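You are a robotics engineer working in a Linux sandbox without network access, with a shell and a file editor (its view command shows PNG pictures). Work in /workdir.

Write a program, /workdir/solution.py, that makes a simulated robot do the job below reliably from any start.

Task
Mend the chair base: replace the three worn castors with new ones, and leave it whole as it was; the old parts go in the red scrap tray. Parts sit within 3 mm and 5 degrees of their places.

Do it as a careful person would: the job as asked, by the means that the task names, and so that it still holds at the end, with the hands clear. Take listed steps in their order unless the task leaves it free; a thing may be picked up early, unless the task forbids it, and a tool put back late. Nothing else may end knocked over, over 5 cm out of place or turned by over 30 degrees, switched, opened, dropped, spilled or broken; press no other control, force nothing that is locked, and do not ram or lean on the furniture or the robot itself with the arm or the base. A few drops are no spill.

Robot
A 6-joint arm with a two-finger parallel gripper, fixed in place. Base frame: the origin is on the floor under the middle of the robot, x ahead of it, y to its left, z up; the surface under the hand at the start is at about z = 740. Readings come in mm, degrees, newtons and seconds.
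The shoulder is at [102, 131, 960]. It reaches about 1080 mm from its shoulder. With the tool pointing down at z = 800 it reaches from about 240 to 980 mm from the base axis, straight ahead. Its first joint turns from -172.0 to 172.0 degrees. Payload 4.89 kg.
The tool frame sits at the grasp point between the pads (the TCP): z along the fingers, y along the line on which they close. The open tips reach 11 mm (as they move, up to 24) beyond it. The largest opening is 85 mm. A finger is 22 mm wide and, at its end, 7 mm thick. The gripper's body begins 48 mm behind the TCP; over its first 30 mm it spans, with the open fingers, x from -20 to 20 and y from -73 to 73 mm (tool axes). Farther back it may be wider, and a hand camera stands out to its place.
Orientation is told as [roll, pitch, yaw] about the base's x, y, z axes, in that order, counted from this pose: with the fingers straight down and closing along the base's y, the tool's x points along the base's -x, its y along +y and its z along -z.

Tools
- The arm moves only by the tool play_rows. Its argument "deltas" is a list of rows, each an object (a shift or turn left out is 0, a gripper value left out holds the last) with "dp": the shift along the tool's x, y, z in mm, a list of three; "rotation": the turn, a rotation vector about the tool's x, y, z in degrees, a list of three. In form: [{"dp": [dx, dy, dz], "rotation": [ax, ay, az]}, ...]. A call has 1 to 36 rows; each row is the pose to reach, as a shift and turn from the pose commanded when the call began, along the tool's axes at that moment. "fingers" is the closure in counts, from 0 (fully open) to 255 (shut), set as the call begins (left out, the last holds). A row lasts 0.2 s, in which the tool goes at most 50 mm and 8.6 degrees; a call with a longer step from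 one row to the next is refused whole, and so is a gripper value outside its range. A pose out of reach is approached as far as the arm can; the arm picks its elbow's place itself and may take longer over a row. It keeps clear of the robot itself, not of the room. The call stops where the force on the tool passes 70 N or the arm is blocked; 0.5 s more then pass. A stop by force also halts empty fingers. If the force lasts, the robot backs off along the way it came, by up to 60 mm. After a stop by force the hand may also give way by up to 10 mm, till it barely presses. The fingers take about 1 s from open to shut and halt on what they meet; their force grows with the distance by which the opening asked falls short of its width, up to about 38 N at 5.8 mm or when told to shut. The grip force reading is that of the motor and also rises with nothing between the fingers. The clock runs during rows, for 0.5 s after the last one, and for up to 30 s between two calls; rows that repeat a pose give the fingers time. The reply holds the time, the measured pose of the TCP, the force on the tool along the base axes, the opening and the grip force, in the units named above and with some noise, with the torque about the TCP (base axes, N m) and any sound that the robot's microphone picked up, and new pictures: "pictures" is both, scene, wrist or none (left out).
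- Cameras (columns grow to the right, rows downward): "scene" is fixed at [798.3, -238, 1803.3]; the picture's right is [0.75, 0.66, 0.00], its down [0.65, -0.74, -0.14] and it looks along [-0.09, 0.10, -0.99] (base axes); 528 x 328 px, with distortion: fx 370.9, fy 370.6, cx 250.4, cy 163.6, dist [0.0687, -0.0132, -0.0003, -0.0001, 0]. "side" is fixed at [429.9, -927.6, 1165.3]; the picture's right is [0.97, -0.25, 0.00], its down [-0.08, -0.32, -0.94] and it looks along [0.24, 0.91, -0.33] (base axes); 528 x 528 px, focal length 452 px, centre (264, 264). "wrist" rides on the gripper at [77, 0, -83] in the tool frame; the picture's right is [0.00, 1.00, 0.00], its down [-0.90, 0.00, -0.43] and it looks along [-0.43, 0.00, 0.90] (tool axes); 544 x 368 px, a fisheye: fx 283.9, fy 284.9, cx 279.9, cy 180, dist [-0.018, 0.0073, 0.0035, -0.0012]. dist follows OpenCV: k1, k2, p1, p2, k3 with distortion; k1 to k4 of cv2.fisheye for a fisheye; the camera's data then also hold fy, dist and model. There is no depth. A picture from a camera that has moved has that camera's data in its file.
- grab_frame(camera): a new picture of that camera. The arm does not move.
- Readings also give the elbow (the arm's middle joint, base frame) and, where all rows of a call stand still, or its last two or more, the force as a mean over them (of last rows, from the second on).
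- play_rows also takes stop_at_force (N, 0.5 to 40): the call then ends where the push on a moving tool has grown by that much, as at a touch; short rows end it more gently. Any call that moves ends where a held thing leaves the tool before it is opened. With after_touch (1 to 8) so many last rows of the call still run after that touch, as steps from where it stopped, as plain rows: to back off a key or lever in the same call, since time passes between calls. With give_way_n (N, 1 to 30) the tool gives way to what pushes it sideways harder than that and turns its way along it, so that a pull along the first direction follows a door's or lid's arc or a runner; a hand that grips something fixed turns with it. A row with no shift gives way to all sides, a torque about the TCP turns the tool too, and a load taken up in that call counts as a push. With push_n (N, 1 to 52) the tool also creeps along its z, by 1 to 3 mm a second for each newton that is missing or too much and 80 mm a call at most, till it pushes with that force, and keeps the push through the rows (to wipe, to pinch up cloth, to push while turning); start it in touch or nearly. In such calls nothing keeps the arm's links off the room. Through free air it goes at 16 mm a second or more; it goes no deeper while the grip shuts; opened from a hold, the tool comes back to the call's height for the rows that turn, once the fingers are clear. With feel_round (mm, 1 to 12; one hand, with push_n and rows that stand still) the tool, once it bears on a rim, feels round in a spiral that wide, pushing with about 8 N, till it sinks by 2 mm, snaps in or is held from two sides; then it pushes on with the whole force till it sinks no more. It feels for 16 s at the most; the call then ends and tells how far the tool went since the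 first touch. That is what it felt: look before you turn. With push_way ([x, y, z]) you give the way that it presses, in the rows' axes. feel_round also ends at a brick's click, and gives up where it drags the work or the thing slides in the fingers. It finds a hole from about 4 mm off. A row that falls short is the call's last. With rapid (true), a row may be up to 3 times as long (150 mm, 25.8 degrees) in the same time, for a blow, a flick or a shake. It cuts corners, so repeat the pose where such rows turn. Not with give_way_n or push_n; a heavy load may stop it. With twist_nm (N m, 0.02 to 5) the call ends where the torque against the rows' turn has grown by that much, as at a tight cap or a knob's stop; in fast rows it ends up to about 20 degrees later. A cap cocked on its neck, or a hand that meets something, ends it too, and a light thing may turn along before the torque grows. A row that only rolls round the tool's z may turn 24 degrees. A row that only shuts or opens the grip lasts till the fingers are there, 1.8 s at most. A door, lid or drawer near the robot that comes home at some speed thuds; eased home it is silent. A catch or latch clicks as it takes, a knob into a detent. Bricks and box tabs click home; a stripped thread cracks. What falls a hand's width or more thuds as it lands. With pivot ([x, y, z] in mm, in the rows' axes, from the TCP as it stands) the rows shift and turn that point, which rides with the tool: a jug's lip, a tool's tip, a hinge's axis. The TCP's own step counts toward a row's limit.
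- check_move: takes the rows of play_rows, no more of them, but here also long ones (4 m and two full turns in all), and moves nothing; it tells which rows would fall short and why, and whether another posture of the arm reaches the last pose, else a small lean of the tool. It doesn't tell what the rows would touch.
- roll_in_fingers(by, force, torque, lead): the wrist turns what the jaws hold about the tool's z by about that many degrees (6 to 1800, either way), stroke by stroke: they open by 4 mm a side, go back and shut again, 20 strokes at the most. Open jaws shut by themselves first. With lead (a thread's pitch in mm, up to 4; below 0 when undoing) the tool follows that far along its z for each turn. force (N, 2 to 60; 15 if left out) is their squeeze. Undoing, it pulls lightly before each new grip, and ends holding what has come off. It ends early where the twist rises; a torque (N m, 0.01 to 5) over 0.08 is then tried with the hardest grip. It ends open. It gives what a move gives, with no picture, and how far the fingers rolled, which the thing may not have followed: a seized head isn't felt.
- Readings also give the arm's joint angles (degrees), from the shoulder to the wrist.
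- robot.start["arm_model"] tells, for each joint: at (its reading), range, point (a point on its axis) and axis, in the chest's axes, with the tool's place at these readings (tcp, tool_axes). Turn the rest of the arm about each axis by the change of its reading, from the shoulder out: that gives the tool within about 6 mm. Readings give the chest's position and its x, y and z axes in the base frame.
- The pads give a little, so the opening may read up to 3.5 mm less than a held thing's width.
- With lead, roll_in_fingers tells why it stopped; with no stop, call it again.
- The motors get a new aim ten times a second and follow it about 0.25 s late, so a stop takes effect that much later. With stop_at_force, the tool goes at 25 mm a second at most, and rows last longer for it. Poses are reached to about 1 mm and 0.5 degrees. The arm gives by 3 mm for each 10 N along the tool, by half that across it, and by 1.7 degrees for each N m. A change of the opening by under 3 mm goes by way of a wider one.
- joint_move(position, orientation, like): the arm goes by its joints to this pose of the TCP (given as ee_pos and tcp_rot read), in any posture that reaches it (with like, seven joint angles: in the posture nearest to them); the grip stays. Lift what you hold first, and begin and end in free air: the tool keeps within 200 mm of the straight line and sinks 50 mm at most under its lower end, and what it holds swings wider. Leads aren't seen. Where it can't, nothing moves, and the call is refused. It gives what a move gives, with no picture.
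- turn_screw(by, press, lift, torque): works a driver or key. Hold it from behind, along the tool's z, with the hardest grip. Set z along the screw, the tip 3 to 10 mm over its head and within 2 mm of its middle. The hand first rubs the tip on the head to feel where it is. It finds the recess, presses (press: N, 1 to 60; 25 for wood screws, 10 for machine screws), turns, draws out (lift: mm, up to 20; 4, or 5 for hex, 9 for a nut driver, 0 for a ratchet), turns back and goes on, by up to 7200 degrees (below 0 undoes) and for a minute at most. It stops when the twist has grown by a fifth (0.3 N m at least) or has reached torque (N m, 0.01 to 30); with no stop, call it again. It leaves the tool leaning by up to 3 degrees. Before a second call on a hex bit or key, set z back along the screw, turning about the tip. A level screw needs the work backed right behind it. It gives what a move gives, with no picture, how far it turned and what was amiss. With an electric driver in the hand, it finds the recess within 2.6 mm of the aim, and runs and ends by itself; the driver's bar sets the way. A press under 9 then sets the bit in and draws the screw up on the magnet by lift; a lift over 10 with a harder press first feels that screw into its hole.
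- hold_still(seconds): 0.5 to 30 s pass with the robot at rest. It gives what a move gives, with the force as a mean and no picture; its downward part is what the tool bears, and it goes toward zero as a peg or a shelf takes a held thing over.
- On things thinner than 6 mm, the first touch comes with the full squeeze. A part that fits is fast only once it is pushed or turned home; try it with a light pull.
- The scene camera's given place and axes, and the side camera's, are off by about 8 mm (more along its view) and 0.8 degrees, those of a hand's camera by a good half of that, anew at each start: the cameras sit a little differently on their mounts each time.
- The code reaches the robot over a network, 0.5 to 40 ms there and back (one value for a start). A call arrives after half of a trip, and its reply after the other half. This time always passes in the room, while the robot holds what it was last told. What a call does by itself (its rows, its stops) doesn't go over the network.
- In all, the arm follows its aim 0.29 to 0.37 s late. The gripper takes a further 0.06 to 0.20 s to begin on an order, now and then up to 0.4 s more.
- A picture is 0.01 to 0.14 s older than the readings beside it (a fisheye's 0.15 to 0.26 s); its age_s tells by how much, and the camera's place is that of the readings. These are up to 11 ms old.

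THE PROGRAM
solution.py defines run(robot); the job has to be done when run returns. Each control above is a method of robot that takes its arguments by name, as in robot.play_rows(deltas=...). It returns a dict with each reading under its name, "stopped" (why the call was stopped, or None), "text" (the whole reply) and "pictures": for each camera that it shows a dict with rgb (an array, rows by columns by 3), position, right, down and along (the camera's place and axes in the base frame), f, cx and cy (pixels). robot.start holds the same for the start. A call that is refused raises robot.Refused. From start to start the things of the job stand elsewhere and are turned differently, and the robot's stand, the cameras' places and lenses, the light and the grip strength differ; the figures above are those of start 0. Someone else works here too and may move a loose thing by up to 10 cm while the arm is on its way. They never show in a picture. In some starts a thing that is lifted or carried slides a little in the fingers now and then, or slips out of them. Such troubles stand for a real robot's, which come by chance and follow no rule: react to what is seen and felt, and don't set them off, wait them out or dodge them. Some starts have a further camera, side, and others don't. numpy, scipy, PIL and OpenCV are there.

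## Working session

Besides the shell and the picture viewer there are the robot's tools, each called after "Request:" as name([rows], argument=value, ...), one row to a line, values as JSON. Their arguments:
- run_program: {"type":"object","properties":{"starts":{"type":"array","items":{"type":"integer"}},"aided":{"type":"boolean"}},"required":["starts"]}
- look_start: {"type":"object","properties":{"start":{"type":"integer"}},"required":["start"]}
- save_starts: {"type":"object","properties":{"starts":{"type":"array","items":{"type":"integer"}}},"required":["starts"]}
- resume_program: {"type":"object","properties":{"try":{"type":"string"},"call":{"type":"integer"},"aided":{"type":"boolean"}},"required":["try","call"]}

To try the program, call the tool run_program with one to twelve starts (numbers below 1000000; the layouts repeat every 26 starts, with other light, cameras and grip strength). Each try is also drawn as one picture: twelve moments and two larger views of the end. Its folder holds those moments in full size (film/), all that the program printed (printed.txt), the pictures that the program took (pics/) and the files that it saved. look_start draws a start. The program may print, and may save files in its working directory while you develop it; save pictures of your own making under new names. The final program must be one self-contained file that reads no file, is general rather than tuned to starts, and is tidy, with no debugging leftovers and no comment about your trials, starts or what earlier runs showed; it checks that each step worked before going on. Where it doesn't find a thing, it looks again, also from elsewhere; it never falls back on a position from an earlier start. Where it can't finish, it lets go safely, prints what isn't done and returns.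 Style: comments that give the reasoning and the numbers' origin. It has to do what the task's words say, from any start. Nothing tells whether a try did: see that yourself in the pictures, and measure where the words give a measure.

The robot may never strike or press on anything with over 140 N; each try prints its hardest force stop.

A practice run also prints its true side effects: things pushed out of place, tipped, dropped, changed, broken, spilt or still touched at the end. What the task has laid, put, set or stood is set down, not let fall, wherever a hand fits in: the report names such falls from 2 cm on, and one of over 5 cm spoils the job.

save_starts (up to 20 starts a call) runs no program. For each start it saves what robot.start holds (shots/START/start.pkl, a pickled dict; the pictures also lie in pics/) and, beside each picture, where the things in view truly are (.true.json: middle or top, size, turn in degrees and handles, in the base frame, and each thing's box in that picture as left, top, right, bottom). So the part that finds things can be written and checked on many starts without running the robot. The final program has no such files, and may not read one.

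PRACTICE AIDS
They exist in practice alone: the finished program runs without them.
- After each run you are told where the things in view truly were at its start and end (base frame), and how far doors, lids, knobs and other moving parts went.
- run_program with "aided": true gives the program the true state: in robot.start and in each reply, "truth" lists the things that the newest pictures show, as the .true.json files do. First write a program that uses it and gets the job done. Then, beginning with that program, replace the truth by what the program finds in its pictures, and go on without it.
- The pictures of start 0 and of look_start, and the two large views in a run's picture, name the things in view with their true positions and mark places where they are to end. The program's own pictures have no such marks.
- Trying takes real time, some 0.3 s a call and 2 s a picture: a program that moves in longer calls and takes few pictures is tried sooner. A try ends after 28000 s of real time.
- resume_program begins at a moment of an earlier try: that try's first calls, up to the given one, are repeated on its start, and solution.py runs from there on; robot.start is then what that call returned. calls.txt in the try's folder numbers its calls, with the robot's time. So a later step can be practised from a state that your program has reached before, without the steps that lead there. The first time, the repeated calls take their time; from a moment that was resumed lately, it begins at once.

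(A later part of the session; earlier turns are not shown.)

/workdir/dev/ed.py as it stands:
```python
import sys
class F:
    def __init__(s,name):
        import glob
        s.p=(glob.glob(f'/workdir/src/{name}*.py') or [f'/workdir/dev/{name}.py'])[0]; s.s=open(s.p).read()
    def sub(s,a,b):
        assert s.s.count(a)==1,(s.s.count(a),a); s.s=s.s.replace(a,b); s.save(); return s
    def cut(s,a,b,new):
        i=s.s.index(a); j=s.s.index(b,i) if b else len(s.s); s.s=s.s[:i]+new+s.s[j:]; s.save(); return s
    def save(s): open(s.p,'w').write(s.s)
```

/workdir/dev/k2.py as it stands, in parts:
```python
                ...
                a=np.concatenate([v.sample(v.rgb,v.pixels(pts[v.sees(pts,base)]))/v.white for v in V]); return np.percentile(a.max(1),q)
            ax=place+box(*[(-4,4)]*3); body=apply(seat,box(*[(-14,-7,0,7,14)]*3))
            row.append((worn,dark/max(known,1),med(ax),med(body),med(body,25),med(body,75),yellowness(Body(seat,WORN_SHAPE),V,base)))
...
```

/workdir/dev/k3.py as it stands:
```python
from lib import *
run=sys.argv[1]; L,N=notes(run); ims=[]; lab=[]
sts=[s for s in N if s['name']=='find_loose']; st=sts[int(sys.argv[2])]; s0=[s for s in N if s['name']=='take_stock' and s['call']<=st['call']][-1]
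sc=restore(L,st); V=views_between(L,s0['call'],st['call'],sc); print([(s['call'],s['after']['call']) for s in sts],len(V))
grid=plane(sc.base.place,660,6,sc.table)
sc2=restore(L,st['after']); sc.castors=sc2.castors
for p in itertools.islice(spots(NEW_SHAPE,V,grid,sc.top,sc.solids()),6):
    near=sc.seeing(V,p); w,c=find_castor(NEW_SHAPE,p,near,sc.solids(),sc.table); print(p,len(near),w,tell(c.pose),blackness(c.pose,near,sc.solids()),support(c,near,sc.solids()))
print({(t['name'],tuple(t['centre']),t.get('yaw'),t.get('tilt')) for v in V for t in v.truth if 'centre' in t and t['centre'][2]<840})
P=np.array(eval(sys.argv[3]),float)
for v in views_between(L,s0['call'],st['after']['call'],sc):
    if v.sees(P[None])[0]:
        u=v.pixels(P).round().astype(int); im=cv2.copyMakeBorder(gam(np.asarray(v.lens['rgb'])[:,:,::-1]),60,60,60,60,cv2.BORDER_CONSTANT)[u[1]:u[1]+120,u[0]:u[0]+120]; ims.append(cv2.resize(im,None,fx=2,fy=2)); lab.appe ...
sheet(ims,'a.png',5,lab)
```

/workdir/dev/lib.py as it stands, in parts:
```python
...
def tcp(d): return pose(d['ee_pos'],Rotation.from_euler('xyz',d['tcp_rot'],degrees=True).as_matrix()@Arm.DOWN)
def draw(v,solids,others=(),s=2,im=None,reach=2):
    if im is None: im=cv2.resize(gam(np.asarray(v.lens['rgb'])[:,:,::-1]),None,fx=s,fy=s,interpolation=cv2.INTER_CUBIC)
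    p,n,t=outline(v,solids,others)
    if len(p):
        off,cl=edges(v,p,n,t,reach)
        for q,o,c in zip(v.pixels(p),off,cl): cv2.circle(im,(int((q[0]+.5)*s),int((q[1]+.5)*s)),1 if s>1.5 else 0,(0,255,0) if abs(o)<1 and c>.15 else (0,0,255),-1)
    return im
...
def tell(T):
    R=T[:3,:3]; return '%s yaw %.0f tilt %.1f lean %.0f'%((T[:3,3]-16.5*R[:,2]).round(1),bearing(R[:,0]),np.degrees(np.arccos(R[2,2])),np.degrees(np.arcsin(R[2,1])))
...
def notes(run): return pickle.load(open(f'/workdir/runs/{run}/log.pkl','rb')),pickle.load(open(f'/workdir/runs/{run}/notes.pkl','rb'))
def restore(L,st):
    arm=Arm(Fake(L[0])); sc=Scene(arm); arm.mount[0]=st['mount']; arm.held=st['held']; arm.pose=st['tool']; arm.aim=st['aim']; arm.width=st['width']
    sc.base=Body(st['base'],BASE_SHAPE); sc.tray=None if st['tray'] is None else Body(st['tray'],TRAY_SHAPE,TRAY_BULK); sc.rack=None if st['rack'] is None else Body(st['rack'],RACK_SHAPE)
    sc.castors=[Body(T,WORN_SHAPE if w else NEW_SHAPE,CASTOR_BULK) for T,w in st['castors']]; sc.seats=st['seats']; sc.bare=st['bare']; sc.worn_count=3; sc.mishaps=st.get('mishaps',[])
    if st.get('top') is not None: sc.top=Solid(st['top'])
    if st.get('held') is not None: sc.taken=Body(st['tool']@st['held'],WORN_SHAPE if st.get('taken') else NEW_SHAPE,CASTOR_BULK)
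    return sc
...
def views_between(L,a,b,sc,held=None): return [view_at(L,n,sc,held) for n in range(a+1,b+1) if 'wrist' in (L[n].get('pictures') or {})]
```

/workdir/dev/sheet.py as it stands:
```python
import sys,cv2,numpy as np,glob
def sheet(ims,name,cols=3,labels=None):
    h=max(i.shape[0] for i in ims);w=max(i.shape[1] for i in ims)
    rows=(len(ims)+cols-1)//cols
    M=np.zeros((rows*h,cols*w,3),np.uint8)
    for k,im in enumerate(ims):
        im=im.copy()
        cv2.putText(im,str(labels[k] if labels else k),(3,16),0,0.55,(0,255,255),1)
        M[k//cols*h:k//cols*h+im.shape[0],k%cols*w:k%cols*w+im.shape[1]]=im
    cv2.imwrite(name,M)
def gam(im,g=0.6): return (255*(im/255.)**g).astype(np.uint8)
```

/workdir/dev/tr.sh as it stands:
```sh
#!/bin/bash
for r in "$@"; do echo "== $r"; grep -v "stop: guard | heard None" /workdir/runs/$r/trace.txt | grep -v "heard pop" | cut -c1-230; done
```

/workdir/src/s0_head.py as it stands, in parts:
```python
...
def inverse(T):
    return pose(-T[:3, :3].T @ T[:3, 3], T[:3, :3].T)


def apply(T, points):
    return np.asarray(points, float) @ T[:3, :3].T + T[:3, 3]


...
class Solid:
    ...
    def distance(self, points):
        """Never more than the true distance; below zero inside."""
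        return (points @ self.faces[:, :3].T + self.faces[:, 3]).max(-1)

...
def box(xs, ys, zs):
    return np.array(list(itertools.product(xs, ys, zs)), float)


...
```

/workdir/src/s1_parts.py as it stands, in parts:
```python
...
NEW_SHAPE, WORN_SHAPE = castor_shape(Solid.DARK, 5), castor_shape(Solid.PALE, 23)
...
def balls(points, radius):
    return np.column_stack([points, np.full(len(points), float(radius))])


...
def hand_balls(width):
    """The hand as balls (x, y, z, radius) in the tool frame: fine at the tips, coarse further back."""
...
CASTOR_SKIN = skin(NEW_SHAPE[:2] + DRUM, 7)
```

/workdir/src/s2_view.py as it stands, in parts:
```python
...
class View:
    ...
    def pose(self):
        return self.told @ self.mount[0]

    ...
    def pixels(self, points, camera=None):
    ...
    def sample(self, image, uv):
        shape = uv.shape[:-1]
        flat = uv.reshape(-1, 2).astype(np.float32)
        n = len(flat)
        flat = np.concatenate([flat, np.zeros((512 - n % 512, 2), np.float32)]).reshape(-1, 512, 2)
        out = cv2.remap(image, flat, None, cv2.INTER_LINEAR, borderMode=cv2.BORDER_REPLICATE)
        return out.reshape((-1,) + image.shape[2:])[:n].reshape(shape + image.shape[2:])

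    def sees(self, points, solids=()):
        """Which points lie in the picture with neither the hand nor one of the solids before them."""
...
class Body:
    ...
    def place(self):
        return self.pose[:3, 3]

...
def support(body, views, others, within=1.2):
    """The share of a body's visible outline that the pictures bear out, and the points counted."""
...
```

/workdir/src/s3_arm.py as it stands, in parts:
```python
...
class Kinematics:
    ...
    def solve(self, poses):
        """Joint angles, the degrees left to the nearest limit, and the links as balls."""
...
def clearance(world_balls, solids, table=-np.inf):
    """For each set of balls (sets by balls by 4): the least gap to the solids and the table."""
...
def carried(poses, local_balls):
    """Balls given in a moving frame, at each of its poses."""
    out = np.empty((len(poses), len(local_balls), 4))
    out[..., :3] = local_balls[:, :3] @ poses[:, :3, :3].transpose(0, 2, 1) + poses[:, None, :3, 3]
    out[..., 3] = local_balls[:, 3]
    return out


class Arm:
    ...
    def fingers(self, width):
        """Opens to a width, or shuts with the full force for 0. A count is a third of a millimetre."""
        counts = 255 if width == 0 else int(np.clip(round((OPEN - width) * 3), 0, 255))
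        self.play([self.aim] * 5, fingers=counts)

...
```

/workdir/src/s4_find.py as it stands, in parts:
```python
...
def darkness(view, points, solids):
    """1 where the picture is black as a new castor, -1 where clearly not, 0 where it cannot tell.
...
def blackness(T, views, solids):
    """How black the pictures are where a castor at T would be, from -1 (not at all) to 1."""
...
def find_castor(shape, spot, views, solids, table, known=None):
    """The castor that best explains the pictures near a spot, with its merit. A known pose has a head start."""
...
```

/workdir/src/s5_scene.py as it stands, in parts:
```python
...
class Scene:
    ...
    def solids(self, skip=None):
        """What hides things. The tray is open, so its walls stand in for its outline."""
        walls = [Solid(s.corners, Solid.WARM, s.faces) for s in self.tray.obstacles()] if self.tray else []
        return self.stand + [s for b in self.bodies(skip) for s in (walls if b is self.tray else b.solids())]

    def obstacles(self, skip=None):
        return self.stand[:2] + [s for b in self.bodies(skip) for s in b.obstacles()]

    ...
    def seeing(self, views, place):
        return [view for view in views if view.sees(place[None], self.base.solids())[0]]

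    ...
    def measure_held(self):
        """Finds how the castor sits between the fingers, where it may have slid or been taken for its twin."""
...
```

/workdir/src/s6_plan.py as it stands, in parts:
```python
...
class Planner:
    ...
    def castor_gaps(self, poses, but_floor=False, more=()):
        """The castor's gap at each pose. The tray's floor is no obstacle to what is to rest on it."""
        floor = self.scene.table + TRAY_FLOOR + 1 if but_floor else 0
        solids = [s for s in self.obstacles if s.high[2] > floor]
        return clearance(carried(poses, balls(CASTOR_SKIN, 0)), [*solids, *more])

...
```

View /workdir/dev/a.png

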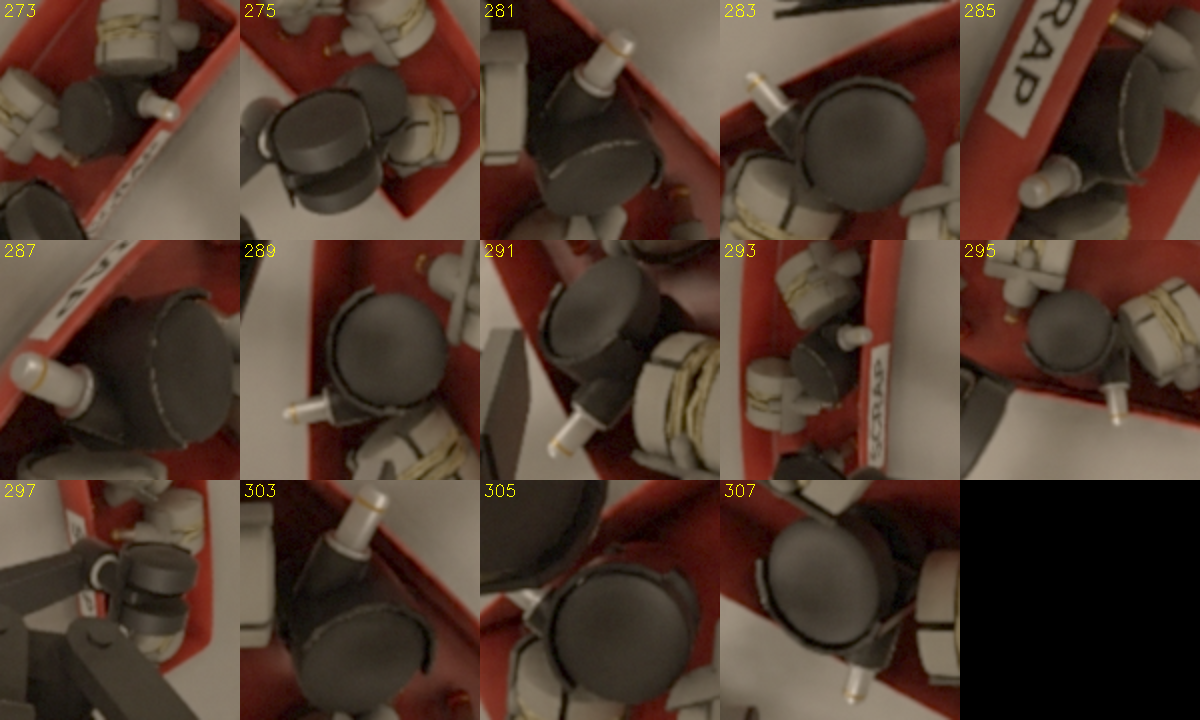

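```bash
cd /workdir && for r in 017_start52 017_start57 017_start53 017_start58; do echo "== $r"; dev/tr.sh $r | grep -B7 -A3 "TROUBLE\|none" | cut -c1-200 | head -42; done; grep -h "stock" runs/017_start{58,61}/trace.txt | cut -c1-200
```

```text
== 017_start52
[20 245s]     new [ 928.9 -111.   763.6] yaw -9.6 tilt 42.5 lean -0.6
[20 245s]     new [ 843.4 -303.5  763.2] yaw -169.5 tilt 41.8 lean -0.5
[20 245s]     new [ 691.3 -449.9  762.8] yaw 19.2 tilt 43.1 lean -0.0
[20 245s]     seated ['N0.2/0.0', 'W0.1/0.2', 'W0.7/0.0', 'W0.6/0.1', 'N0.4/0.0']
[20 365s] plan [681.1 160.8 880.1] c1.6 r0.1 g0.1 w46/66 lean 10>32 out1 tilt>42
[27 402s] taken worn c1.6 g0.1 w 45.8 lean 10
[34 426s] in hand: shift [0.8 0.3 0.7] turn [-0.2  0.1 -0. ] tip [0.8 0.5 0.7] [708.7 181.9 808.5] yaw -150.2 tilt 42.3 lean -0.2 | true d=[-0.3 -0.1  0.5] yaw -150.0 tilt 42
[39 447s] set_down TROUBLE a castor did not meet the ground where it should
[39 447s] deliver TROUBLE a castor did not meet the ground where it should
[50 546s] stock: base [755.4 -85.3 740.6] mount [ 0.2 -1.6  0.7] tray [741.7 181.6 740.6] top [ 461.4 -493.3] [1082.4  523.7] rack [ 550.4 -310.3  740.6] bare 347
[50 546s]     new [ 928.8 -111.1  763.2] yaw -11.0 tilt 42.0 lean 0.7
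[50 546s]     new [ 843.5 -303.8  763.5] yaw -169.8 tilt 42.2 lean -0.1
[50 546s]     new [ 691.4 -449.4  763.5] yaw 18.9 tilt 43.0 lean 0.3
[50 546s]     seated ['N0.5/0.3', 'W0.5/0.1', 'W0.2/0.2', 'N0.6/0.1']
[50 598s] plan [ 798.3 -246.4 1029.6] c1.6 r0.1 g0.1 w46/None lean 18>32 out1 tilt>42
[57 655s] in hand: shift [-0.  -0.  -0.2] turn [-0.   0.2 -0.1] tip [ 0.2 -0.  -0.3] [726.3 153.9 809.1] yaw -149.8 tilt 42.6 lean 0.1 | true d=[-0.7 -0.1  1.1] yaw -150.0 tilt 42
[62 675s] set_down TROUBLE a castor did not meet the ground where it should
[62 675s] deliver TROUBLE a castor did not meet the ground where it should
[73 737s] stock: base [755.4 -85.3 740.6] mount [ 0.2 -1.6  0.7] tray [741.7 182.2 740.6] top [ 461.4 -493.3] [1082.4  523.7] rack [ 549.8 -310.3  740.6] bare 349
[73 737s]     new [ 929.1 -110.7  763.6] yaw -10.9 tilt 41.9 lean 0.5
[73 737s]     new [ 843.5 -303.7  763.3] yaw -169.8 tilt 42.1 lean -0.1
== 017_start57
[211 1295s] stays True [-2.7  2.8 -5.9]
[213 1303s] let go [414.7 -67.4 862.6] yaw -90.1 tilt 0.4 lean 0.0
[220 1328s] measured 2 [ 702.1 -436.8  779.4] yaw -84.3 tilt 145.9 lean -0.2 | true d=[-0.9  0.2  1.4] yaw -84.0 tilt 146
[220 1332s] plan [ 703.1 -446.2  765.4] c2.9 r0.3 g0.1 w46/66 lean 16>59 out1 tilt>71
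[224 1346s] confirmed [ 702.3 -436.8  779.4] yaw -84.1 tilt 145.8 lean 0.0 | true d=[-0.7  0.2  1.4] yaw -84.0 tilt 146
[229 1361s] taken new c2.9 g0.1 w 46.1 lean 16
[232 1390s] in hand: shift [1.5 0.5 1. ] turn [-0.2 -1.6 -0.1] tip [2.9 0.3 0.1] [ 683.7 -327.1  815.6] yaw -121.5 tilt 72.9 lean 0.4 | true d=[-0.3 -0.1  1.6] yaw -121.0 tilt 72
[236 1411s] set_down TROUBLE a castor did not meet the ground where it should
[236 1411s] deliver TROUBLE a castor did not meet the ground where it should
[251 1490s] stock: base [655.3 -84.8 740.4] mount [-1.5  1.7  3.3] tray [567.3 259.8 740.4] top [ 361.3 -492.8] [982.3 524.2] rack [ 449.4 -309.5  740.4] bare 350
[251 1490s]     worn [532.6 182.6 766.7] yaw -22.1 tilt 39.7 lean -0.1
[251 1490s]     worn [594.7 341.2 766.9] yaw -20.8 tilt 39.4 lean 0.3
== 017_start53
[118 857s] plan [ 398.9 -579.3  763.6] c6.4 r0.7 g0.6 w60/80 lean 1>0 out1 tilt>90
[122 886s] measured 2 [ 599.8 -289.3  779.8] yaw 105.5 tilt 145.8 lean -0.0 | true d=[-0.2  0.7  1.8] yaw 105.0 tilt 146
[122 900s] plan [ 597.2 -280.1  765.7] c4.8 r2.8 g1.6 w11/31 lean 41>34 out3 tilt>71
[126 980s] confirmed [ 599.8 -289.4  779.9] yaw 105.5 tilt 146.0 lean 0.0 | true d=[-0.2  0.6  1.9] yaw 105.0 tilt 146
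[133 997s] dragged [ -0. -40.   0.] open 52.0 lean 16 expect [ 600.2 -329.4  779.9] yaw 105.5 tilt 146.0 lean 0.0
[133 1001s] plan [ 597.7 -320.3  765.8] c3.9 r1.9 g1.6 w11/31 lean 41>34 out1 tilt>71
[133 1010s] plan [ 398.9 -579.3  763.6] c6.5 r0.7 g0.6 w60/80 lean 1>0 out1 tilt>90
[137 1052s] measure TROUBLE a castor is not where it was expected
[153 1165s] stock: base [ 554.9 -184.6  740.6] mount [-2.9  1.9  0.7] tray [589.4 106.  740.6] top [ 250.9 -595.3] [892.5 429.4] rack [ 323.4 -384.1  740.6] bare 400
[153 1165s]     new [ 386.9 -566.9  763.4] yaw -137.4 tilt 90.3 lean -88.7
[153 1165s]     worn [590.  110.9 767.1] yaw -103.8 tilt 40.7 lean -0.7
== 017_start58
[63 543s] let go [518.4 212.3 767.4] yaw -23.2 tilt 42.3 lean -0.0
[67 560s] measured 2 [518.9 211.8 767.2] yaw -22.8 tilt 41.9 lean -0.3 | true d=[ 0.9 -0.2  1.2] yaw -23.0 tilt 42
[67 601s] plan [ 581.8 -244.9  879.4] c0.3 r0.1 g0.0 w46/66 lean 20>22 out1 tilt>42
[75 627s] taken worn c0.3 g0.0 w 46.0 lean 20
[80 653s] in hand: shift [-0.  -0.   4.4] turn [ 0.  -1.4  0.1] tip [-1.3 -0.   5.3] [623.9 304.6 811.1] yaw -91.0 tilt 40.9 lean 0.2 | true d=[-0.1 -0.4  1.1] yaw -91.0 tilt 41
[86 673s] let go [623.8 306.2 767.4] yaw -90.7 tilt 42.1 lean -0.1
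[91 689s] measured 2 [623.7 305.7 766.9] yaw -90.6 tilt 41.0 lean -0.2 | true d=[-0.3 -0.3  0.9] yaw -91.0 tilt 42
[91 719s] plan [487.9 -71.4 763.7] none
[91 729s] plan [ 761.3 -397.8  765.6] c2.7 r0.3 g0.1 w46/66 lean 16>59 out1 tilt>71
[91 731s] plan [ 431.8 -197.3  800.1] c0.1 r0.1 g0.1 w46/66 lean 8>10 out1 tilt>0
[95 756s] measured 2 [471.1 -77.4 763.4] yaw 108.9 tilt 88.6 lean 88.4 | true d=[0.1 0.6 0.4] yaw 109.0 tilt 90
[95 771s] plan [487.1 -71.9 763.8] none
[99 815s] confirmed [471.2 -77.4 763.4] yaw 108.9 tilt 89.0 lean 88.9 | true d=[0.2 0.6 0.4] yaw 109.0 tilt 90
[106 832s] dragged [15.5 -4.1  0. ] open 64.0 lean 16 expect [487.5 -81.1 763.4] yaw 108.9 tilt 89.0 lean 88.9
[106 858s] plan [503.5 -75.6 763.7] none
[106 862s] plan [ 761.3 -397.8  765.6] c2.8 r0.3 g0.1 w46/66 lean 16>59 out1 tilt>71
[106 865s] plan [ 431.8 -197.3  800.1] c0.2 r0.1 g0.1 w46/66 lean 8>10 out1 tilt>0
[110 885s] measured 2 [486.2 -80.8 764.1] yaw 108.7 tilt 89.6 lean 89.3 | true d=[0.2 0.2 1.1] yaw 110.0 tilt 90
[110 905s] plan [502.3 -75.4 764.2] none
[120 989s] stock: base [655.5 -34.6 740.5] mount [-3.9  5.7 -2. ] tray [568.5 264.1 740.5] top [ 361.5 -439.6] [982.5 574.4] rack [ 451.8 -230.2  740.5] bare 384
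[120 989s]     new [486.3 -81.  763.3] yaw 109.1 tilt 90.0 lean 89.9
[120 989s]     new [ 766.1 -389.9  778.9] yaw -119.2 tilt 145.5 lean 0.2
--
[189 1321s] taken new c0.6 g0.1 w 46.0 lean 32
[191 1342s] in hand: shift [ 0.3 -0.1  3.8] turn [ 0.1 -0.2  0.1] tip [ 0.2 -0.   3.9] [580.9 214.9 908.5] yaw -90.2 tilt 0.5 lean -0.5 | true d=[-0.1 -1.1  0.5] yaw -90.0 tilt 5
[196 1378s]    FEEL ['mean force: [-0.65, 0.36, 6.18]', 'the tool went since the first touch: [0.3, -1.0, -23.2]', 'heard: snap', 'stopped in row 5: it sank and bears again, or is held from two sides;
[196 1378s]    stop: stopped in row 5: it sank and bears again, or is held from two sides; the commanded pose is now the measured one | heard snap at [580.8, 204.1, 887.2] F [-1.0, 0.1, 0.8] w 46.0
[199 1383s] stays True [-1.9  1.5 -3. ]
[201 1389s] let go [580.7 210.4 861.7] yaw -90.0 tilt 0.5 lean -0.3
[207 1410s] measured 3 [486.  -81.1 763.8] yaw 109.4 tilt 90.0 lean 89.6 | true d=[ 0.  -0.1  0.8] yaw 110.0 tilt 90
[207 1433s] plan [502.1 -75.4 763.8] none
[210 1487s] confirmed [486.1 -81.1 763.7] yaw 109.5 tilt 89.9 lean 89.6 | true d=[ 0.1 -0.1  0.7] yaw 110.0 tilt 90
[217 1510s] dragged [30.9 -8.3  0. ] open 64.0 lean 10 expect [515.9 -88.8 763.7] yaw 109.5 tilt 89.9 lean 89.6
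[221 1523s] measured 2 [515.7 -88.4 763.6] yaw 108.9 tilt 89.3 lean 89.3 | true d=[-0.3  0.6  0.6] yaw 109.0 tilt 90
[19 231s] stock: base [655.5 -34.6 740.5] mount [-3.9  5.7 -2. ] tray [568.6 264.3 740.5] top [ 361.5 -439.6] [982.5 574.4] rack [ 451.6 -229.2  740.5] bare 478
[120 989s] stock: base [655.5 -34.6 740.5] mount [-3.9  5.7 -2. ] tray [568.5 264.1 740.5] top [ 361.5 -439.6] [982.5 574.4] rack [ 451.8 -230.2  740.5] bare 384
[272 1709s] stock: base [655.5 -34.6 740.5] mount [-3.9  5.7 -2. ] tray [568.7 264.1 740.5] top [ 361.5 -439.6] [982.5 574.4] rack [ 452.2 -233.6  740.5] bare 389
[30 284s] stock: base [ 604.7 -185.3  740.4] mount [0.9 5.8 5.4] tray [583.8 124.9 740.4] top [ 310.7 -593.3] [931.7 423.7] rack [ 457.3 -423.1  740.4] bare 462
[281 1753s] stock: base [ 604.7 -185.3  740.4] mount [0.9 5.8 5.4] tray [583.7 124.6 740.4] top [ 310.7 -593.3] [931.7 423.7] rack [ 457.3 -423.2  740.4] bare 396
```

```bash
cd /workdir/dev && export OMP_NUM_THREADS=1 OPENBLAS_NUM_THREADS=1; cat g1.py; grep -E "^\[(3[5-9]|5[89]|6[0-2]) " ../runs/017_start52/trace.txt | cut -c1-200;  grep -E "^\[(23[3-6]) " ../runs/017_start57/trace.txt | cut -c1-200; ./tr.sh 017_start58 | sed -n '/^\[221/,/^\[272/p' | cut -c1-200
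```

```text
# what was nearest when a guarded move stopped
from lib import *
run=sys.argv[1]; L,N=notes(run)
for n in map(int,sys.argv[2:]):
    st=[s for s in N if s['call']<n][-1]; sc=restore(L,st.get('after') if st.get('after') and st['after']['call']<n else st); d=L[n]; T=tcp(d)
    print(n,st['name'],'at',T[:3,3],'F',d['ft_force'],'M',d['wrist_torque'],'w',d['grip_width'],'F tool',np.array(d['ft_force'])@T[:3,:3])
    B=carried(T[None],hand_balls(round(d['grip_width'])))[0]; hb=hand_balls(round(d['grip_width']))
    for name,so in [('base',sc.base.obstacles()),('tray',sc.tray.obstacles()),('rack',sc.rack.obstacles())]+[('castor %s'%c.place.round(),c.obstacles()) for c in sc.castors]:
        g=np.min([s.distance(B[:,:3])-B[:,3] for s in so],0)
        if g.min()<8: print('   ',name,'gap %.1f'%g.min(),'at tool',hb[g.argmin()],'world',B[g.argmin(),:3]-sc.base.place)
    print('    table gap %.1f'%((B[:,2]-B[:,3]).min()-sc.table))
[38 444s]    stop: guard | heard None at [713.1, 184.2, 806.5] F [1.3, 0.4, -1.5] w 45.8
[39 447s] set_down TROUBLE a castor did not meet the ground where it should
[39 447s] deliver TROUBLE a castor did not meet the ground where it should
[61 673s]    stop: guard | heard None at [739.9, 162.4, 827.1] F [-0.5, 0.3, -1.1] w 45.8
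[62 675s] set_down TROUBLE a castor did not meet the ground where it should
[62 675s] deliver TROUBLE a castor did not meet the ground where it should
[235 1406s]    stop: guard | heard None at [687.9, -319.6, 799.9] F [-0.8, 0.7, -0.9] w 46.1
[236 1411s] set_down TROUBLE a castor did not meet the ground where it should
[236 1411s] deliver TROUBLE a castor did not meet the ground where it should
[221 1523s] measured 2 [515.7 -88.4 763.6] yaw 108.9 tilt 89.3 lean 89.3 | true d=[-0.3  0.6  0.6] yaw 109.0 tilt 90
[221 1528s] plan [531.7 -82.9 763.8] c4.4 r1.3 g1.2 w54/74 lean 15>15 out3 tilt>90
[224 1542s] confirmed [515.7 -88.5 763.5] yaw 109.0 tilt 89.5 lean 89.3 | true d=[-0.3  0.5  0.5] yaw 109.0 tilt 90
[229 1558s] taken new c4.4 g1.2 w 54.3 lean 15
[233 1580s] in hand: shift [-0.3  0.4  0.4] turn [-0.   0.7  0. ] tip [-0.4  0.4  0.4] [ 716.5 -197.5  812.7] yaw -0.0 tilt 89.9 lean 89.4 | true d=[-0.5  0.5  0.7] yaw -4.0 tilt 90
[238 1600s] let go [ 715.5 -196.9  764.2] yaw -0.0 tilt 89.9 lean 89.9
[242 1613s] measured 2 [ 717.  -197.2  763.6] yaw -4.1 tilt 89.7 lean 89.4 | true d=[1.  0.8 0.6] yaw -4.0 tilt 90
[242 1615s] plan [ 715.7 -214.1  763.7] c1.5 r1.1 g0.7 w60/80 lean 40>50 out1 tilt>0
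[246 1626s] confirmed [ 716.7 -197.   764. ] yaw -4.3 tilt 89.7 lean 89.7 | true d=[0.7 1.  1. ] yaw -4.0 tilt 90
[251 1641s] taken new c1.5 g0.7 w 58.9 lean 40
[253 1652s] in hand: shift [-0.6  0.  -0.1] turn [ 0.  -0.7  0.1] tip [-1.1  0.1  0.5] [ 582.  -245.9  913.5] yaw -89.9 tilt 0.8 lean -0.8 | true d=[0.  0.1 0.5] yaw -90.0 tilt 0
[256 1667s]    stop: guard | heard snap at [590.3, -245.4, 883.6] F [-0.9, -0.1, 1.3] w 58.9
[257 1668s] stays True [ 0.5 -0.4 -5.3]
[259 1673s] let go [ 581.4 -245.5  863. ] yaw -90.0 tilt 0.6 lean -0.5
[272 1709s] stock: base [655.5 -34.6 740.5] mount [-3.9  5.7 -2. ] tray [568.7 264.1 740.5] top [ 361.5 -439.6] [982.5 574.4] rack [ 452.2 -233.6  740.5] bare 389
```

```bash
cd /workdir/dev && export OMP_NUM_THREADS=1 OPENBLAS_NUM_THREADS=1; cat > g2.py <<'E'
from lib import *
run=sys.argv[1]; L,N=notes(run)
for n in map(int,sys.argv[2:]):
    st=[s for s in N if s['name']=='set_down' and s['call']<n][-1]; sc=restore(L,st); d=L[n]; T=tcp(d); target,way=st['args'][:2]
    print(n,'target',tell(target),'way',way,'| now',tell(T@st['held']),'F',d['ft_force'],'M',d['wrist_torque'],d['asked'][1].get('stop_at_force'),d['stopped'])
    print('  before F',[L[k].get('ft_force') for k in range(n-3,n) if 'ee_pos' in L[k]], [L[k].get('wrist_torque') for k in range(n-3,n) if 'ee_pos' in L[k]])
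    for what,hb in (('hand',hand_balls(round(d['grip_width']))),('castor',balls(apply(st['held'],CASTOR_SKIN),0))):
      B=carried(T[None],hb)[0]
      for name,so in [('base',sc.base.obstacles()),('tray',sc.tray.obstacles()),('rack',sc.rack.obstacles())]+[('castor %s'%c.place.round(),c.obstacles()) for c in sc.castors]:
        g=np.min([s.distance(B[:,:3])-B[:,3] for s in so],0)
        if g.min()<8: print('   ',what,name,'gap %.1f'%g.min(),'at tool',hb[g.argmin()],'castor frame',apply(inverse(T@st['held']),B[g.argmin(),:3]),'z',B[g.argmin(),2]-sc.table)
E
python3 g2.py 017_start52 38 61; python3 g2.py 017_start57 235; python3 - <<'E'
from lib import *
L,N=notes('017_start58')
last=None
for n,d in enumerate(L):
    for t in d.get('truth') or []:
        if t['name']=='castor rack' and 'centre' in t and (t['centre'],t['yaw'])!=last: last=(t['centre'],t['yaw']); print(n,last)
E
./tr.sh 017_start58 | sed -n '/^\[120 /,/^\[189/p' | cut -c1-200 | tail -22
```

```text
38 target [686.8 168.8 766.9] yaw -150 tilt 42.3 lean 0 way [0.46 0.27 0.85] | now [699.1 176.7 788.1] yaw -150 tilt 42.3 lean -0 F [1.3, 0.4, -1.5] M [0.03, -0.01, 0.06] 4 stopped in row 8: the force on the tool changed by as much as was asked; the commanded pose now lies on the row's line, as far along as the tool got
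  before F [[-0.1, -0.3, -1.3], [-0.5, -0.5, -0.4], [-0.4, 0.9, -1.3]] [[0.02, -0.02, 0.0], [-0.01, 0.01, -0.02], [0.04, 0.02, -0.02]]
    castor base gap 1.0 at tool [ 29.8  -22.49  12.35   0.  ] castor frame [27.81 22.8  -9.53] z 71.31934974457454
61 target [703.4 140.9 766.9] yaw -150 tilt 42.3 lean 0 way [0.46 0.27 0.85] | now [726.2 154.7 808.8] yaw -150 tilt 42.2 lean 0 F [-0.5, 0.3, -1.1] M [-0.01, -0.01, -0.02] 4 stopped in row 3: the force on the tool changed by as much as was asked; the commanded pose now lies on the row's line, as far along as the tool got
  before F [[0.3, -0.2, -1.0], [-0.1, 0.4, -0.5], [-0.2, -0.2, -1.0]] [[0.01, -0.01, 0.02], [0.02, -0.02, 0.0], [-0.01, -0.02, -0.01]]
    castor base gap 1.0 at tool [30.6   7.86 37.69  0.  ] castor frame [ 23.99  -7.51 -35.  ] z 70.58985382294168
235 target [ 683.5 -326.3  764.4] yaw -120 tilt 71.0 lean 0 way [0. 0. 1.] | now [ 684.4 -326.7  791.9] yaw -121 tilt 71.3 lean 0 F [-0.8, 0.7, -0.9] M [0.01, 0.0, -0.03] 4 stopped in row 8: the force on the tool changed by as much as was asked; the commanded pose now lies on the row's line, as far along as the tool got
  before F [[-0.2, -0.3, 0.1], [0.3, 0.3, -1.0]] [[-0.01, 0.02, 0.01], [0.0, -0.01, 0.0]]
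8 ([451.0, -230.0, 754.0], -6.0)
104 ([451.0, -231.0, 754.0], -6.0)
215 ([451.0, -234.0, 754.0], -8.0)
[120 1002s] plan [ 761.4 -398.3  764.9] c2.8 r0.3 g0.1 w46/66 lean 16>59 out1 tilt>71
[120 1008s] plan [ 432.2 -198.1  800.4] c0.1 r0.1 g0.1 w46/66 lean 8>10 out1 tilt>0
[126 1040s] measured 3 [ 427.  -197.6  784.8] yaw 178.7 tilt 17.4 lean 0.2 | true d=[-0.   0.4  0.8] yaw 178.0 tilt 18
[126 1042s] plan [ 432.1 -197.6  801.1] c0.2 r0.1 g0.0 w46/66 lean 7>10 out1 tilt>0
[130 1050s] confirmed [ 426.8 -197.5  784.9] yaw 178.5 tilt 17.7 lean 0.2 | true d=[-0.2  0.5  0.9] yaw 178.0 tilt 18
[135 1063s] taken new c0.2 g0.0 w 46.0 lean 7
[137 1083s] in hand: shift [ 0.2 -0.2 -0.1] turn [-0.   0.8  0. ] tip [ 0.9 -0.2 -0.4] [415.8 -17.5 911.7] yaw -89.8 tilt 0.7 lean -0.0 | true d=[-0.2  0.5  0.7] yaw -90.0 tilt 1
[142 1103s]    stop: guard | heard snap at [415.0, -16.6, 879.6] F [-0.9, 0.5, 2.1] w 46.0
[145 1109s] stays True [-2.3  2.2 -5.1]
[147 1115s] let go [415.2 -16.9 862.6] yaw -89.9 tilt 0.2 lean -0.1
[156 1142s] measured 2 [ 765.9 -389.3  779.8] yaw -118.8 tilt 145.2 lean 0.7 | true d=[0.9 0.7 1.8] yaw -119.0 tilt 146
[156 1148s] plan [ 761.  -397.7  765.8] c2.7 r0.3 g0.1 w46/66 lean 15>59 out1 tilt>71
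[160 1163s] confirmed [ 765.5 -389.5  779.8] yaw -119.8 tilt 145.7 lean -0.3 | true d=[0.5 0.5 1.8] yaw -119.0 tilt 146
[165 1178s] taken new c2.7 g0.1 w 46.0 lean 15
[168 1204s] in hand: shift [ 1.1  0.5 -0.4] turn [-0.1 -3.  -0.3] tip [ 3.8  0.6 -2.1] [ 679.8 -349.5  815.8] yaw 29.8 tilt 73.6 lean 0.1 | true d=[0.8 0.5 1.8] yaw 32.0 tilt 72
[168 1213s] plan [ 665.7 -357.7  820.6] c2.6 r0.1 g0.1 w46/None lean 59>62 out1 tilt>71
[171 1252s] in hand: shift [0.5 0.4 0.6] turn [-0.2 -0.1 -0.2] tip [0.6 0.4 0.6] [ 715.4 -253.2  813. ] yaw -90.5 tilt 71.3 lean 0.1 | true d=[ 0.4 -0.2  2. ] yaw -88.0 tilt 69
[176 1271s] let go [ 714.4 -254.   766.1] yaw -89.4 tilt 71.0 lean -0.3
[181 1289s] measured 2 [ 713.5 -252.8  764.7] yaw -90.7 tilt 72.0 lean 0.3 | true d=[0.5 0.2 0.7] yaw -90.0 tilt 71
[181 1290s] plan [ 713.4 -236.6  769.9] c0.6 r0.3 g0.1 w46/66 lean 32>40 out1 tilt>0
[185 1303s] confirmed [ 713.5 -253.   765.2] yaw -90.1 tilt 70.8 lean 0.1 | true d=[0.5 0.  1.2] yaw -90.0 tilt 71
[189 1321s] taken new c0.6 g0.1 w 46.0 lean 32
```

```bash
cd /workdir/dev && export OMP_NUM_THREADS=1 OPENBLAS_NUM_THREADS=1; ./tr.sh 017_start57 | sed -n '/^\[236 /,$p' | cut -c1-200 | head -30; python3 - <<'E'
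from lib import *
L,N=notes('017_start57')
st=[s for s in N if s['name']=='set_down' and s['call']<235][-1]; sc=restore(L,st); d=L[235]; T=tcp(d)
q,sp,links=sc.arm.kinematics.solve(T[None]); print(q,d['joint angles'] if 'joint angles' in d else d.keys()); print(links[0].round()); print([clearance(links[:,k:k+1],sc.obstacles(),sc.table) for k in range(links.shape[1])])
print(clearance(carried(T[None],hand_balls(46)),sc.obstacles(),sc.table), T)
for n in range(230,238): print(n,L[n].get('t'),L[n].get('ee_pos'),L[n].get('ft_force'),L[n].get('wrist_torque'),L[n].get('grip_width'),[(t['name'],t['centre']) for t in L[n].get('truth',[]) if 'centre' in t and t['centre'][2]<840 and t['name']=='castor'])
ims=[gam(np.asarray(L[n]['pictures']['wrist']['rgb'])[:,:,::-1]) for n in range(230,243) if L[n].get('pictures')]
sheet(ims[:4],'a.png',2,list(range(4)))
E
```

```text
[236 1411s] set_down TROUBLE a castor did not meet the ground where it should
[236 1411s] deliver TROUBLE a castor did not meet the ground where it should
[251 1490s] stock: base [655.3 -84.8 740.4] mount [-1.5  1.7  3.3] tray [567.3 259.8 740.4] top [ 361.3 -492.8] [982.3 524.2] rack [ 449.4 -309.5  740.4] bare 350
[251 1490s]     worn [532.6 182.6 766.7] yaw -22.1 tilt 39.7 lean -0.1
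[251 1490s]     worn [594.7 341.2 766.9] yaw -20.8 tilt 39.4 lean 0.3
[251 1490s]     worn [571.8 250.7 767.4] yaw -63.8 tilt 40.7 lean -2.4
[251 1490s]     seated ['N0.2/0.4', 'N0.4/0.8', 'N0.4/0.7', 'N0.6/0.1']
[251 1494s] plan [ 698.4 -247.3 1029.9] c3.1 r0.1 g0.1 w46/None lean 17>61 out1 tilt>71
[255 1538s] in hand: shift [-24.5   0.3  10.6] turn [-0.1 -6.  -0.1] tip [-18.9   0.2   7.6] [715.5 187.4 788.9] yaw 88.8 tilt 77.2 lean 0.3 | true d=[-0.5  1.4  2.9] yaw 91.0 tilt 71
[260 1559s] let go [716.4 183.4 766.5] yaw 89.0 tilt 71.1 lean 0.4
[264 1573s] measured 2 [716.9 180.1 764.6] yaw 90.0 tilt 71.9 lean 0.0 | true d=[-0.1  1.1  0.6] yaw 91.0 tilt 71
[264 1573s] plan [717.  163.9 769.9] c0.6 r0.3 g0.1 w46/66 lean 32>40 out1 tilt>0
[268 1586s] confirmed [717.1 180.  764.1] yaw 89.8 tilt 70.7 lean 0.2 | true d=[0.1 1.  0.1] yaw 91.0 tilt 71
[273 1602s] taken new c0.6 g0.1 w 46.1 lean 32
[275 1619s] in hand: shift [-0.6  0.3 -0.5] turn [0.3 1.4 0. ] tip [ 0.1  0.1 -1.8] [ 582.1 -296.7  913.4] yaw -90.2 tilt 1.5 lean -0.0 | true d=[ 0.1 -0.7  1.4] yaw -90.0 tilt 1
[282 1648s]    FEEL ['mean force: [-0.29, -0.34, 6.15]', 'the tool went since the first touch: [-0.6, -3.8, -21.8]', 'heard: snap', 'stopped in row 5: it sank and bears again, or is held from two side
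[282 1648s]    stop: stopped in row 5: it sank and bears again, or is held from two sides; the commanded pose is now the measured one | heard snap at [580.8, -303.1, 885.3] F [-0.4, -1.1, 1.7] w 46.1
[284 1651s] stays True [ 0.  -1.7 -4.5]
[286 1656s] let go [ 580.5 -298.5  863.8] yaw -90.3 tilt 0.5 lean 0.1
[300 1698s] stock: base [655.3 -84.8 740.4] mount [-1.5  1.7  3.3] tray [567.5 259.9 740.4] top [ 361.3 -492.8] [982.3 524.2] rack [ 449.3 -309.6  740.4] bare 447
[300 1698s]     worn [532.3 181.9 767.9] yaw -20.9 tilt 39.4 lean -0.6
[300 1698s]     worn [595.  341.3 767.2] yaw -21.2 tilt 39.5 lean 1.0
[300 1698s]     worn [572.3 250.9 767.4] yaw -64.9 tilt 40.8 lean -1.4
[300 1698s]     seated ['N0.2/0.5', 'N0.4/0.4', 'N0.5/0.8', 'N0.5/0.1', 'N0.4/0.5']
[300 1698s] end, robot time 883.0 pictures 59
[[-54.45  50.8   78.81  93.55  37.8   47.29]] [-54.5, 50.8, 0.0, 78.9, 93.6, 37.8, 47.3]
[[ 562. -472.  946.   52.]
 [ 548. -452.  964.   58.]
 [ 524. -420.  993.   58.]
 [ 484. -473.  979.   55.]
 [ 412. -524.  979.   62.]
 [ 433. -510.  979.   58.]
 [ 406. -473. 1016.   58.]
 [ 380. -436. 1054.   58.]
 [ 345. -387. 1104.   58.]
 [ 310. -338. 1154.   58.]
 [ 283. -301. 1191.   58.]
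 [ 257. -264. 1229.   58.]]
[array([30.]), array([30.]), array([30.]), array([30.]), array([30.]), array([30.]), array([30.]), array([30.]), array([30.]), array([30.]), array([30.]), array([30.])]
[12.86] [[   0.25    0.87    0.43  687.9 ]
 [   0.43   -0.5     0.75 -319.6 ]
 [   0.87    0.     -0.5   799.9 ]
 [   0.      0.      0.      1.  ]]
230 696.6 [675.5, -348.1, 858.6] [0.2, 0.1, -0.7] [0.03, 0.01, 0.01] 46.1 []
231 700.1 [687.6, -319.4, 823.5] [-0.5, -0.3, 0.1] [0.01, 0.0, -0.01] 46.1 [('castor', [684.0, -327.0, 814.0])]
232 None None None None None [('castor', [684.0, -327.0, 814.0])]
233 706.2 [674.8, -342.3, 838.1] [-0.2, -0.3, 0.1] [-0.01, 0.02, 0.01] 46.1 [('castor', [670.0, -350.0, 829.0])]
234 708.9 [687.6, -320.6, 821.6] [0.3, 0.3, -1.0] [0.0, -0.01, 0.0] 46.1 [('castor', [684.0, -328.0, 812.0])]
235 711.0 [687.9, -319.6, 799.9] [-0.8, 0.7, -0.9] [0.01, 0.0, -0.03] 46.1 [('castor', [683.0, -329.0, 764.0])]
236 713.3 [687.9, -321.3, 823.8] [0.0, 0.1, -0.7] [-0.02, 0.02, 0.0] 46.1 [('castor', [682.0, -330.0, 788.0])]
237 716.3 [672.5, -344.5, 839.0] [-0.4, 0.0, -0.4] [-0.05, -0.01, 0.03] 46.1 [('castor', [667.0, -354.0, 804.0])]
```

View /workdir/dev/a.png

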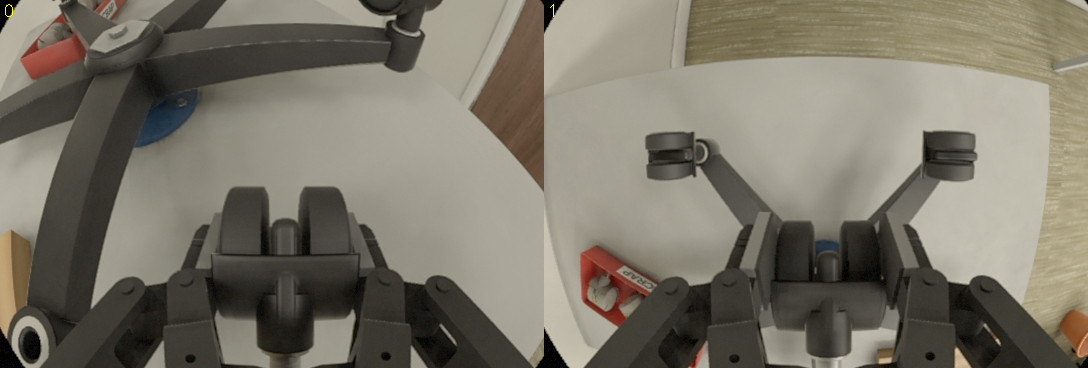

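```bash
cd /workdir/dev && export OMP_NUM_THREADS=1 OPENBLAS_NUM_THREADS=1; cat > /tmp/e.py <<'E'
from ed import F
F('s4').sub('''    # Whichever way it faces, its wheels cover the stem's axis.
    dark, known = np.sum([darkness(view, place + box(*[(-4, 4)] * 3), others) for view in views], axis=(0, 2))
    shape = NEW_SHAPE if dark > 0.2 * known else WORN_SHAPE
''','''    # Whichever way it faces, it covers the stem's axis: with 0.25 of the table's brightness if black, 0.9 if grey.
    points = place + box(*[(-7, 0, 7)] * 3)
    shades = np.concatenate([(v.sample(v.rgb, v.pixels(points[v.sees(points, others)])) / v.white).max(1) for v in views])
    shape = NEW_SHAPE if np.mean(shades < 0.52) > 0.5 else WORN_SHAPE
''')
F('s6').sub('''            for far in (20, 40, 60):
                down = np.minimum(down, 2 + self.castor_gaps(pose((far + 10) * Z) @ poses[ok]))
''','''            for far in range(12, 61, 8):
                down = np.minimum(down, 2 + self.castor_gaps(pose((far + 18) * Z) @ poses[ok]))
''')
F('s7').sub('''        raised = apply(target, CASTOR_SKIN)''','''        if (arm.pose @ arm.held)[2, 3] > target[2, 3] + 12:
            # It may have slid down between the fingers.
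            scene.measure_held()
        raised = apply(target, CASTOR_SKIN)''')
F('s2').sub('''        # The brightest channel keeps the tray and the wood apart from black, the blue one from grey.
        self.bright = self.rgb.max(2)
        self.channels = np.dstack([self.bright, self.rgb[..., 2]])
        self.level = float(np.percentile(self.bright, 75))
''','''        # The brightest channel keeps the wood apart from black, the blue one keeps wood and tray from grey.
        # The tray's shaded floor is as dim as lit black plastic, so strong red counts as brightness too.
        self.bright = self.rgb.max(2) + 2 * np.maximum(self.rgb[..., 0] - 1.6 * self.rgb[..., 1], 0)
        self.channels = np.dstack([self.bright, self.rgb[..., 2]])
        self.level = float(np.percentile(self.rgb.max(2), 75))
''')
E
PYTHONPATH=. python3 /tmp/e.py; python3 k3.py 017_start63 -1 636,114,781; sed -i 's/ax=place+box(\*\[(-4,4)\]\*3)/ax=place+box(*[(-7,0,7)]*3)/' k2.py; python3 k2.py
```

```text
[(19, 32), (235, 235), (247, 247), (279, 291), (301, 307)] 16
[630.41 126.38 768.24] 11 0.44067504432525423 [637.6 116.1 782.1] yaw 56 tilt 110.8 lean -65 0.38959658 (np.float64(0.44067504432525423), 771)
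[672.41 138.38 768.24] 10 0.2324406280744511 [634.8 130.5 778.4] yaw -5 tilt 93.8 lean 2 0.4222036 (np.float64(0.2324406280744511), 765)
{('castor', (636.0, 114.0, 781.0), 43.0, 108), ('red scrap tray', (588.0, 139.0, 765.0), 20.0, 0), ('castor rack', (432.0, -327.0, 754.0), 2.0, 0), ('worn castor', (682.0, 156.0, 766.0), -29.0, 42), ('worn castor', (577.0, 155.0, 766.0), -74.0, 44), ('worn castor', (527.0, 108.0, 766.0), -25.0, 42)}
new 443
[[-0.05  0.14  0.16  0.08  0.22  0.03]
 [ 0.4   0.16  0.17  0.09  0.25  0.11]
 [ 0.56  0.18  0.18  0.1   0.26  0.17]
 [ 0.84  0.26  0.2   0.13  0.29  0.35]
 [ 0.99  0.36  0.22  0.15  0.32  0.65]
 [ 1.    0.4   0.23  0.16  0.35  0.79]
 [ 1.    0.44  0.24  0.2   0.36  0.92]]
worn 125
[[-1.    0.71  0.69  0.48  0.8   0.71]
 [-1.    0.74  0.71  0.52  0.83  0.78]
 [-1.    0.77  0.72  0.56  0.87  0.83]
 [-1.    0.87  0.78  0.63  0.93  0.9 ]
 [-1.    1.01  0.83  0.69  0.99  0.96]
 [-1.    1.04  0.89  0.72  1.02  1.  ]
 [-0.9   1.07  0.92  0.76  1.05  1.  ]]
```

```bash
cd /workdir/dev && export OMP_NUM_THREADS=1 OPENBLAS_NUM_THREADS=1; cat > /tmp/e.py <<'E'
from ed import F
F('s4').sub("shades < 0.52","shades < 0.56").sub("it covers the stem's axis: with 0.25 of the table's brightness if black, 0.9 if grey.","it covers the stem's axis. Black has under 0.45 of the table's brightness, grey over 0.7.")
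E
PYTHONPATH=. python3 /tmp/e.py; cat > k4.py <<'E'
from lib import *
L,N=notes('017_start63'); st=[s for s in N if s['name']=='find_loose'][-1]; sc=restore(L,st['after']); V=views_between(L,268,307,sc); P=np.array([630,126,768.])
near=[v for v in V if v.call in (303,305,307)]; far=sc.seeing([v for v in V if v.call<280],P)
for vs in (near,near+far,near[:2]):
    w,c=find_castor(NEW_SHAPE,P,vs,sc.solids(),sc.table); print(len(vs),w,tell(c.pose),blackness(c.pose,vs,sc.solids()),support(c,vs,sc.solids()))
w,c=find_castor(NEW_SHAPE,P,near+far,sc.solids(),sc.table); ims=[]
for v in near+far[:3]:
    u=(v.pixels(c.place)*3).round().astype(int); im=cv2.copyMakeBorder(draw(v,c.solids(),sc.solids(),s=3),190,190,190,190,cv2.BORDER_CONSTANT)[u[1]:u[1]+380,u[0]:u[0]+380]; ims.append(im)
sheet(ims,'a.png',3,list(range(len(ims))))
E
python3 k4.py
```

```text
3 0.43645977113680245 [634.3 112.1 780.5] yaw -142 tilt 105.8 lean 64 0.10312836518462631 (np.float64(0.5106628954143067), 280)
5 0.5284202173465319 [635.4 113.1 780.8] yaw -137 tilt 107.2 lean 65 0.20743568363457823 (np.float64(0.5284202173465319), 373)
2 0.3379255576162837 [637.9 116.4 782.1] yaw 58 tilt 111.3 lean -64 -0.0020042435155799955 (np.float64(0.48483306127870524), 224)
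```

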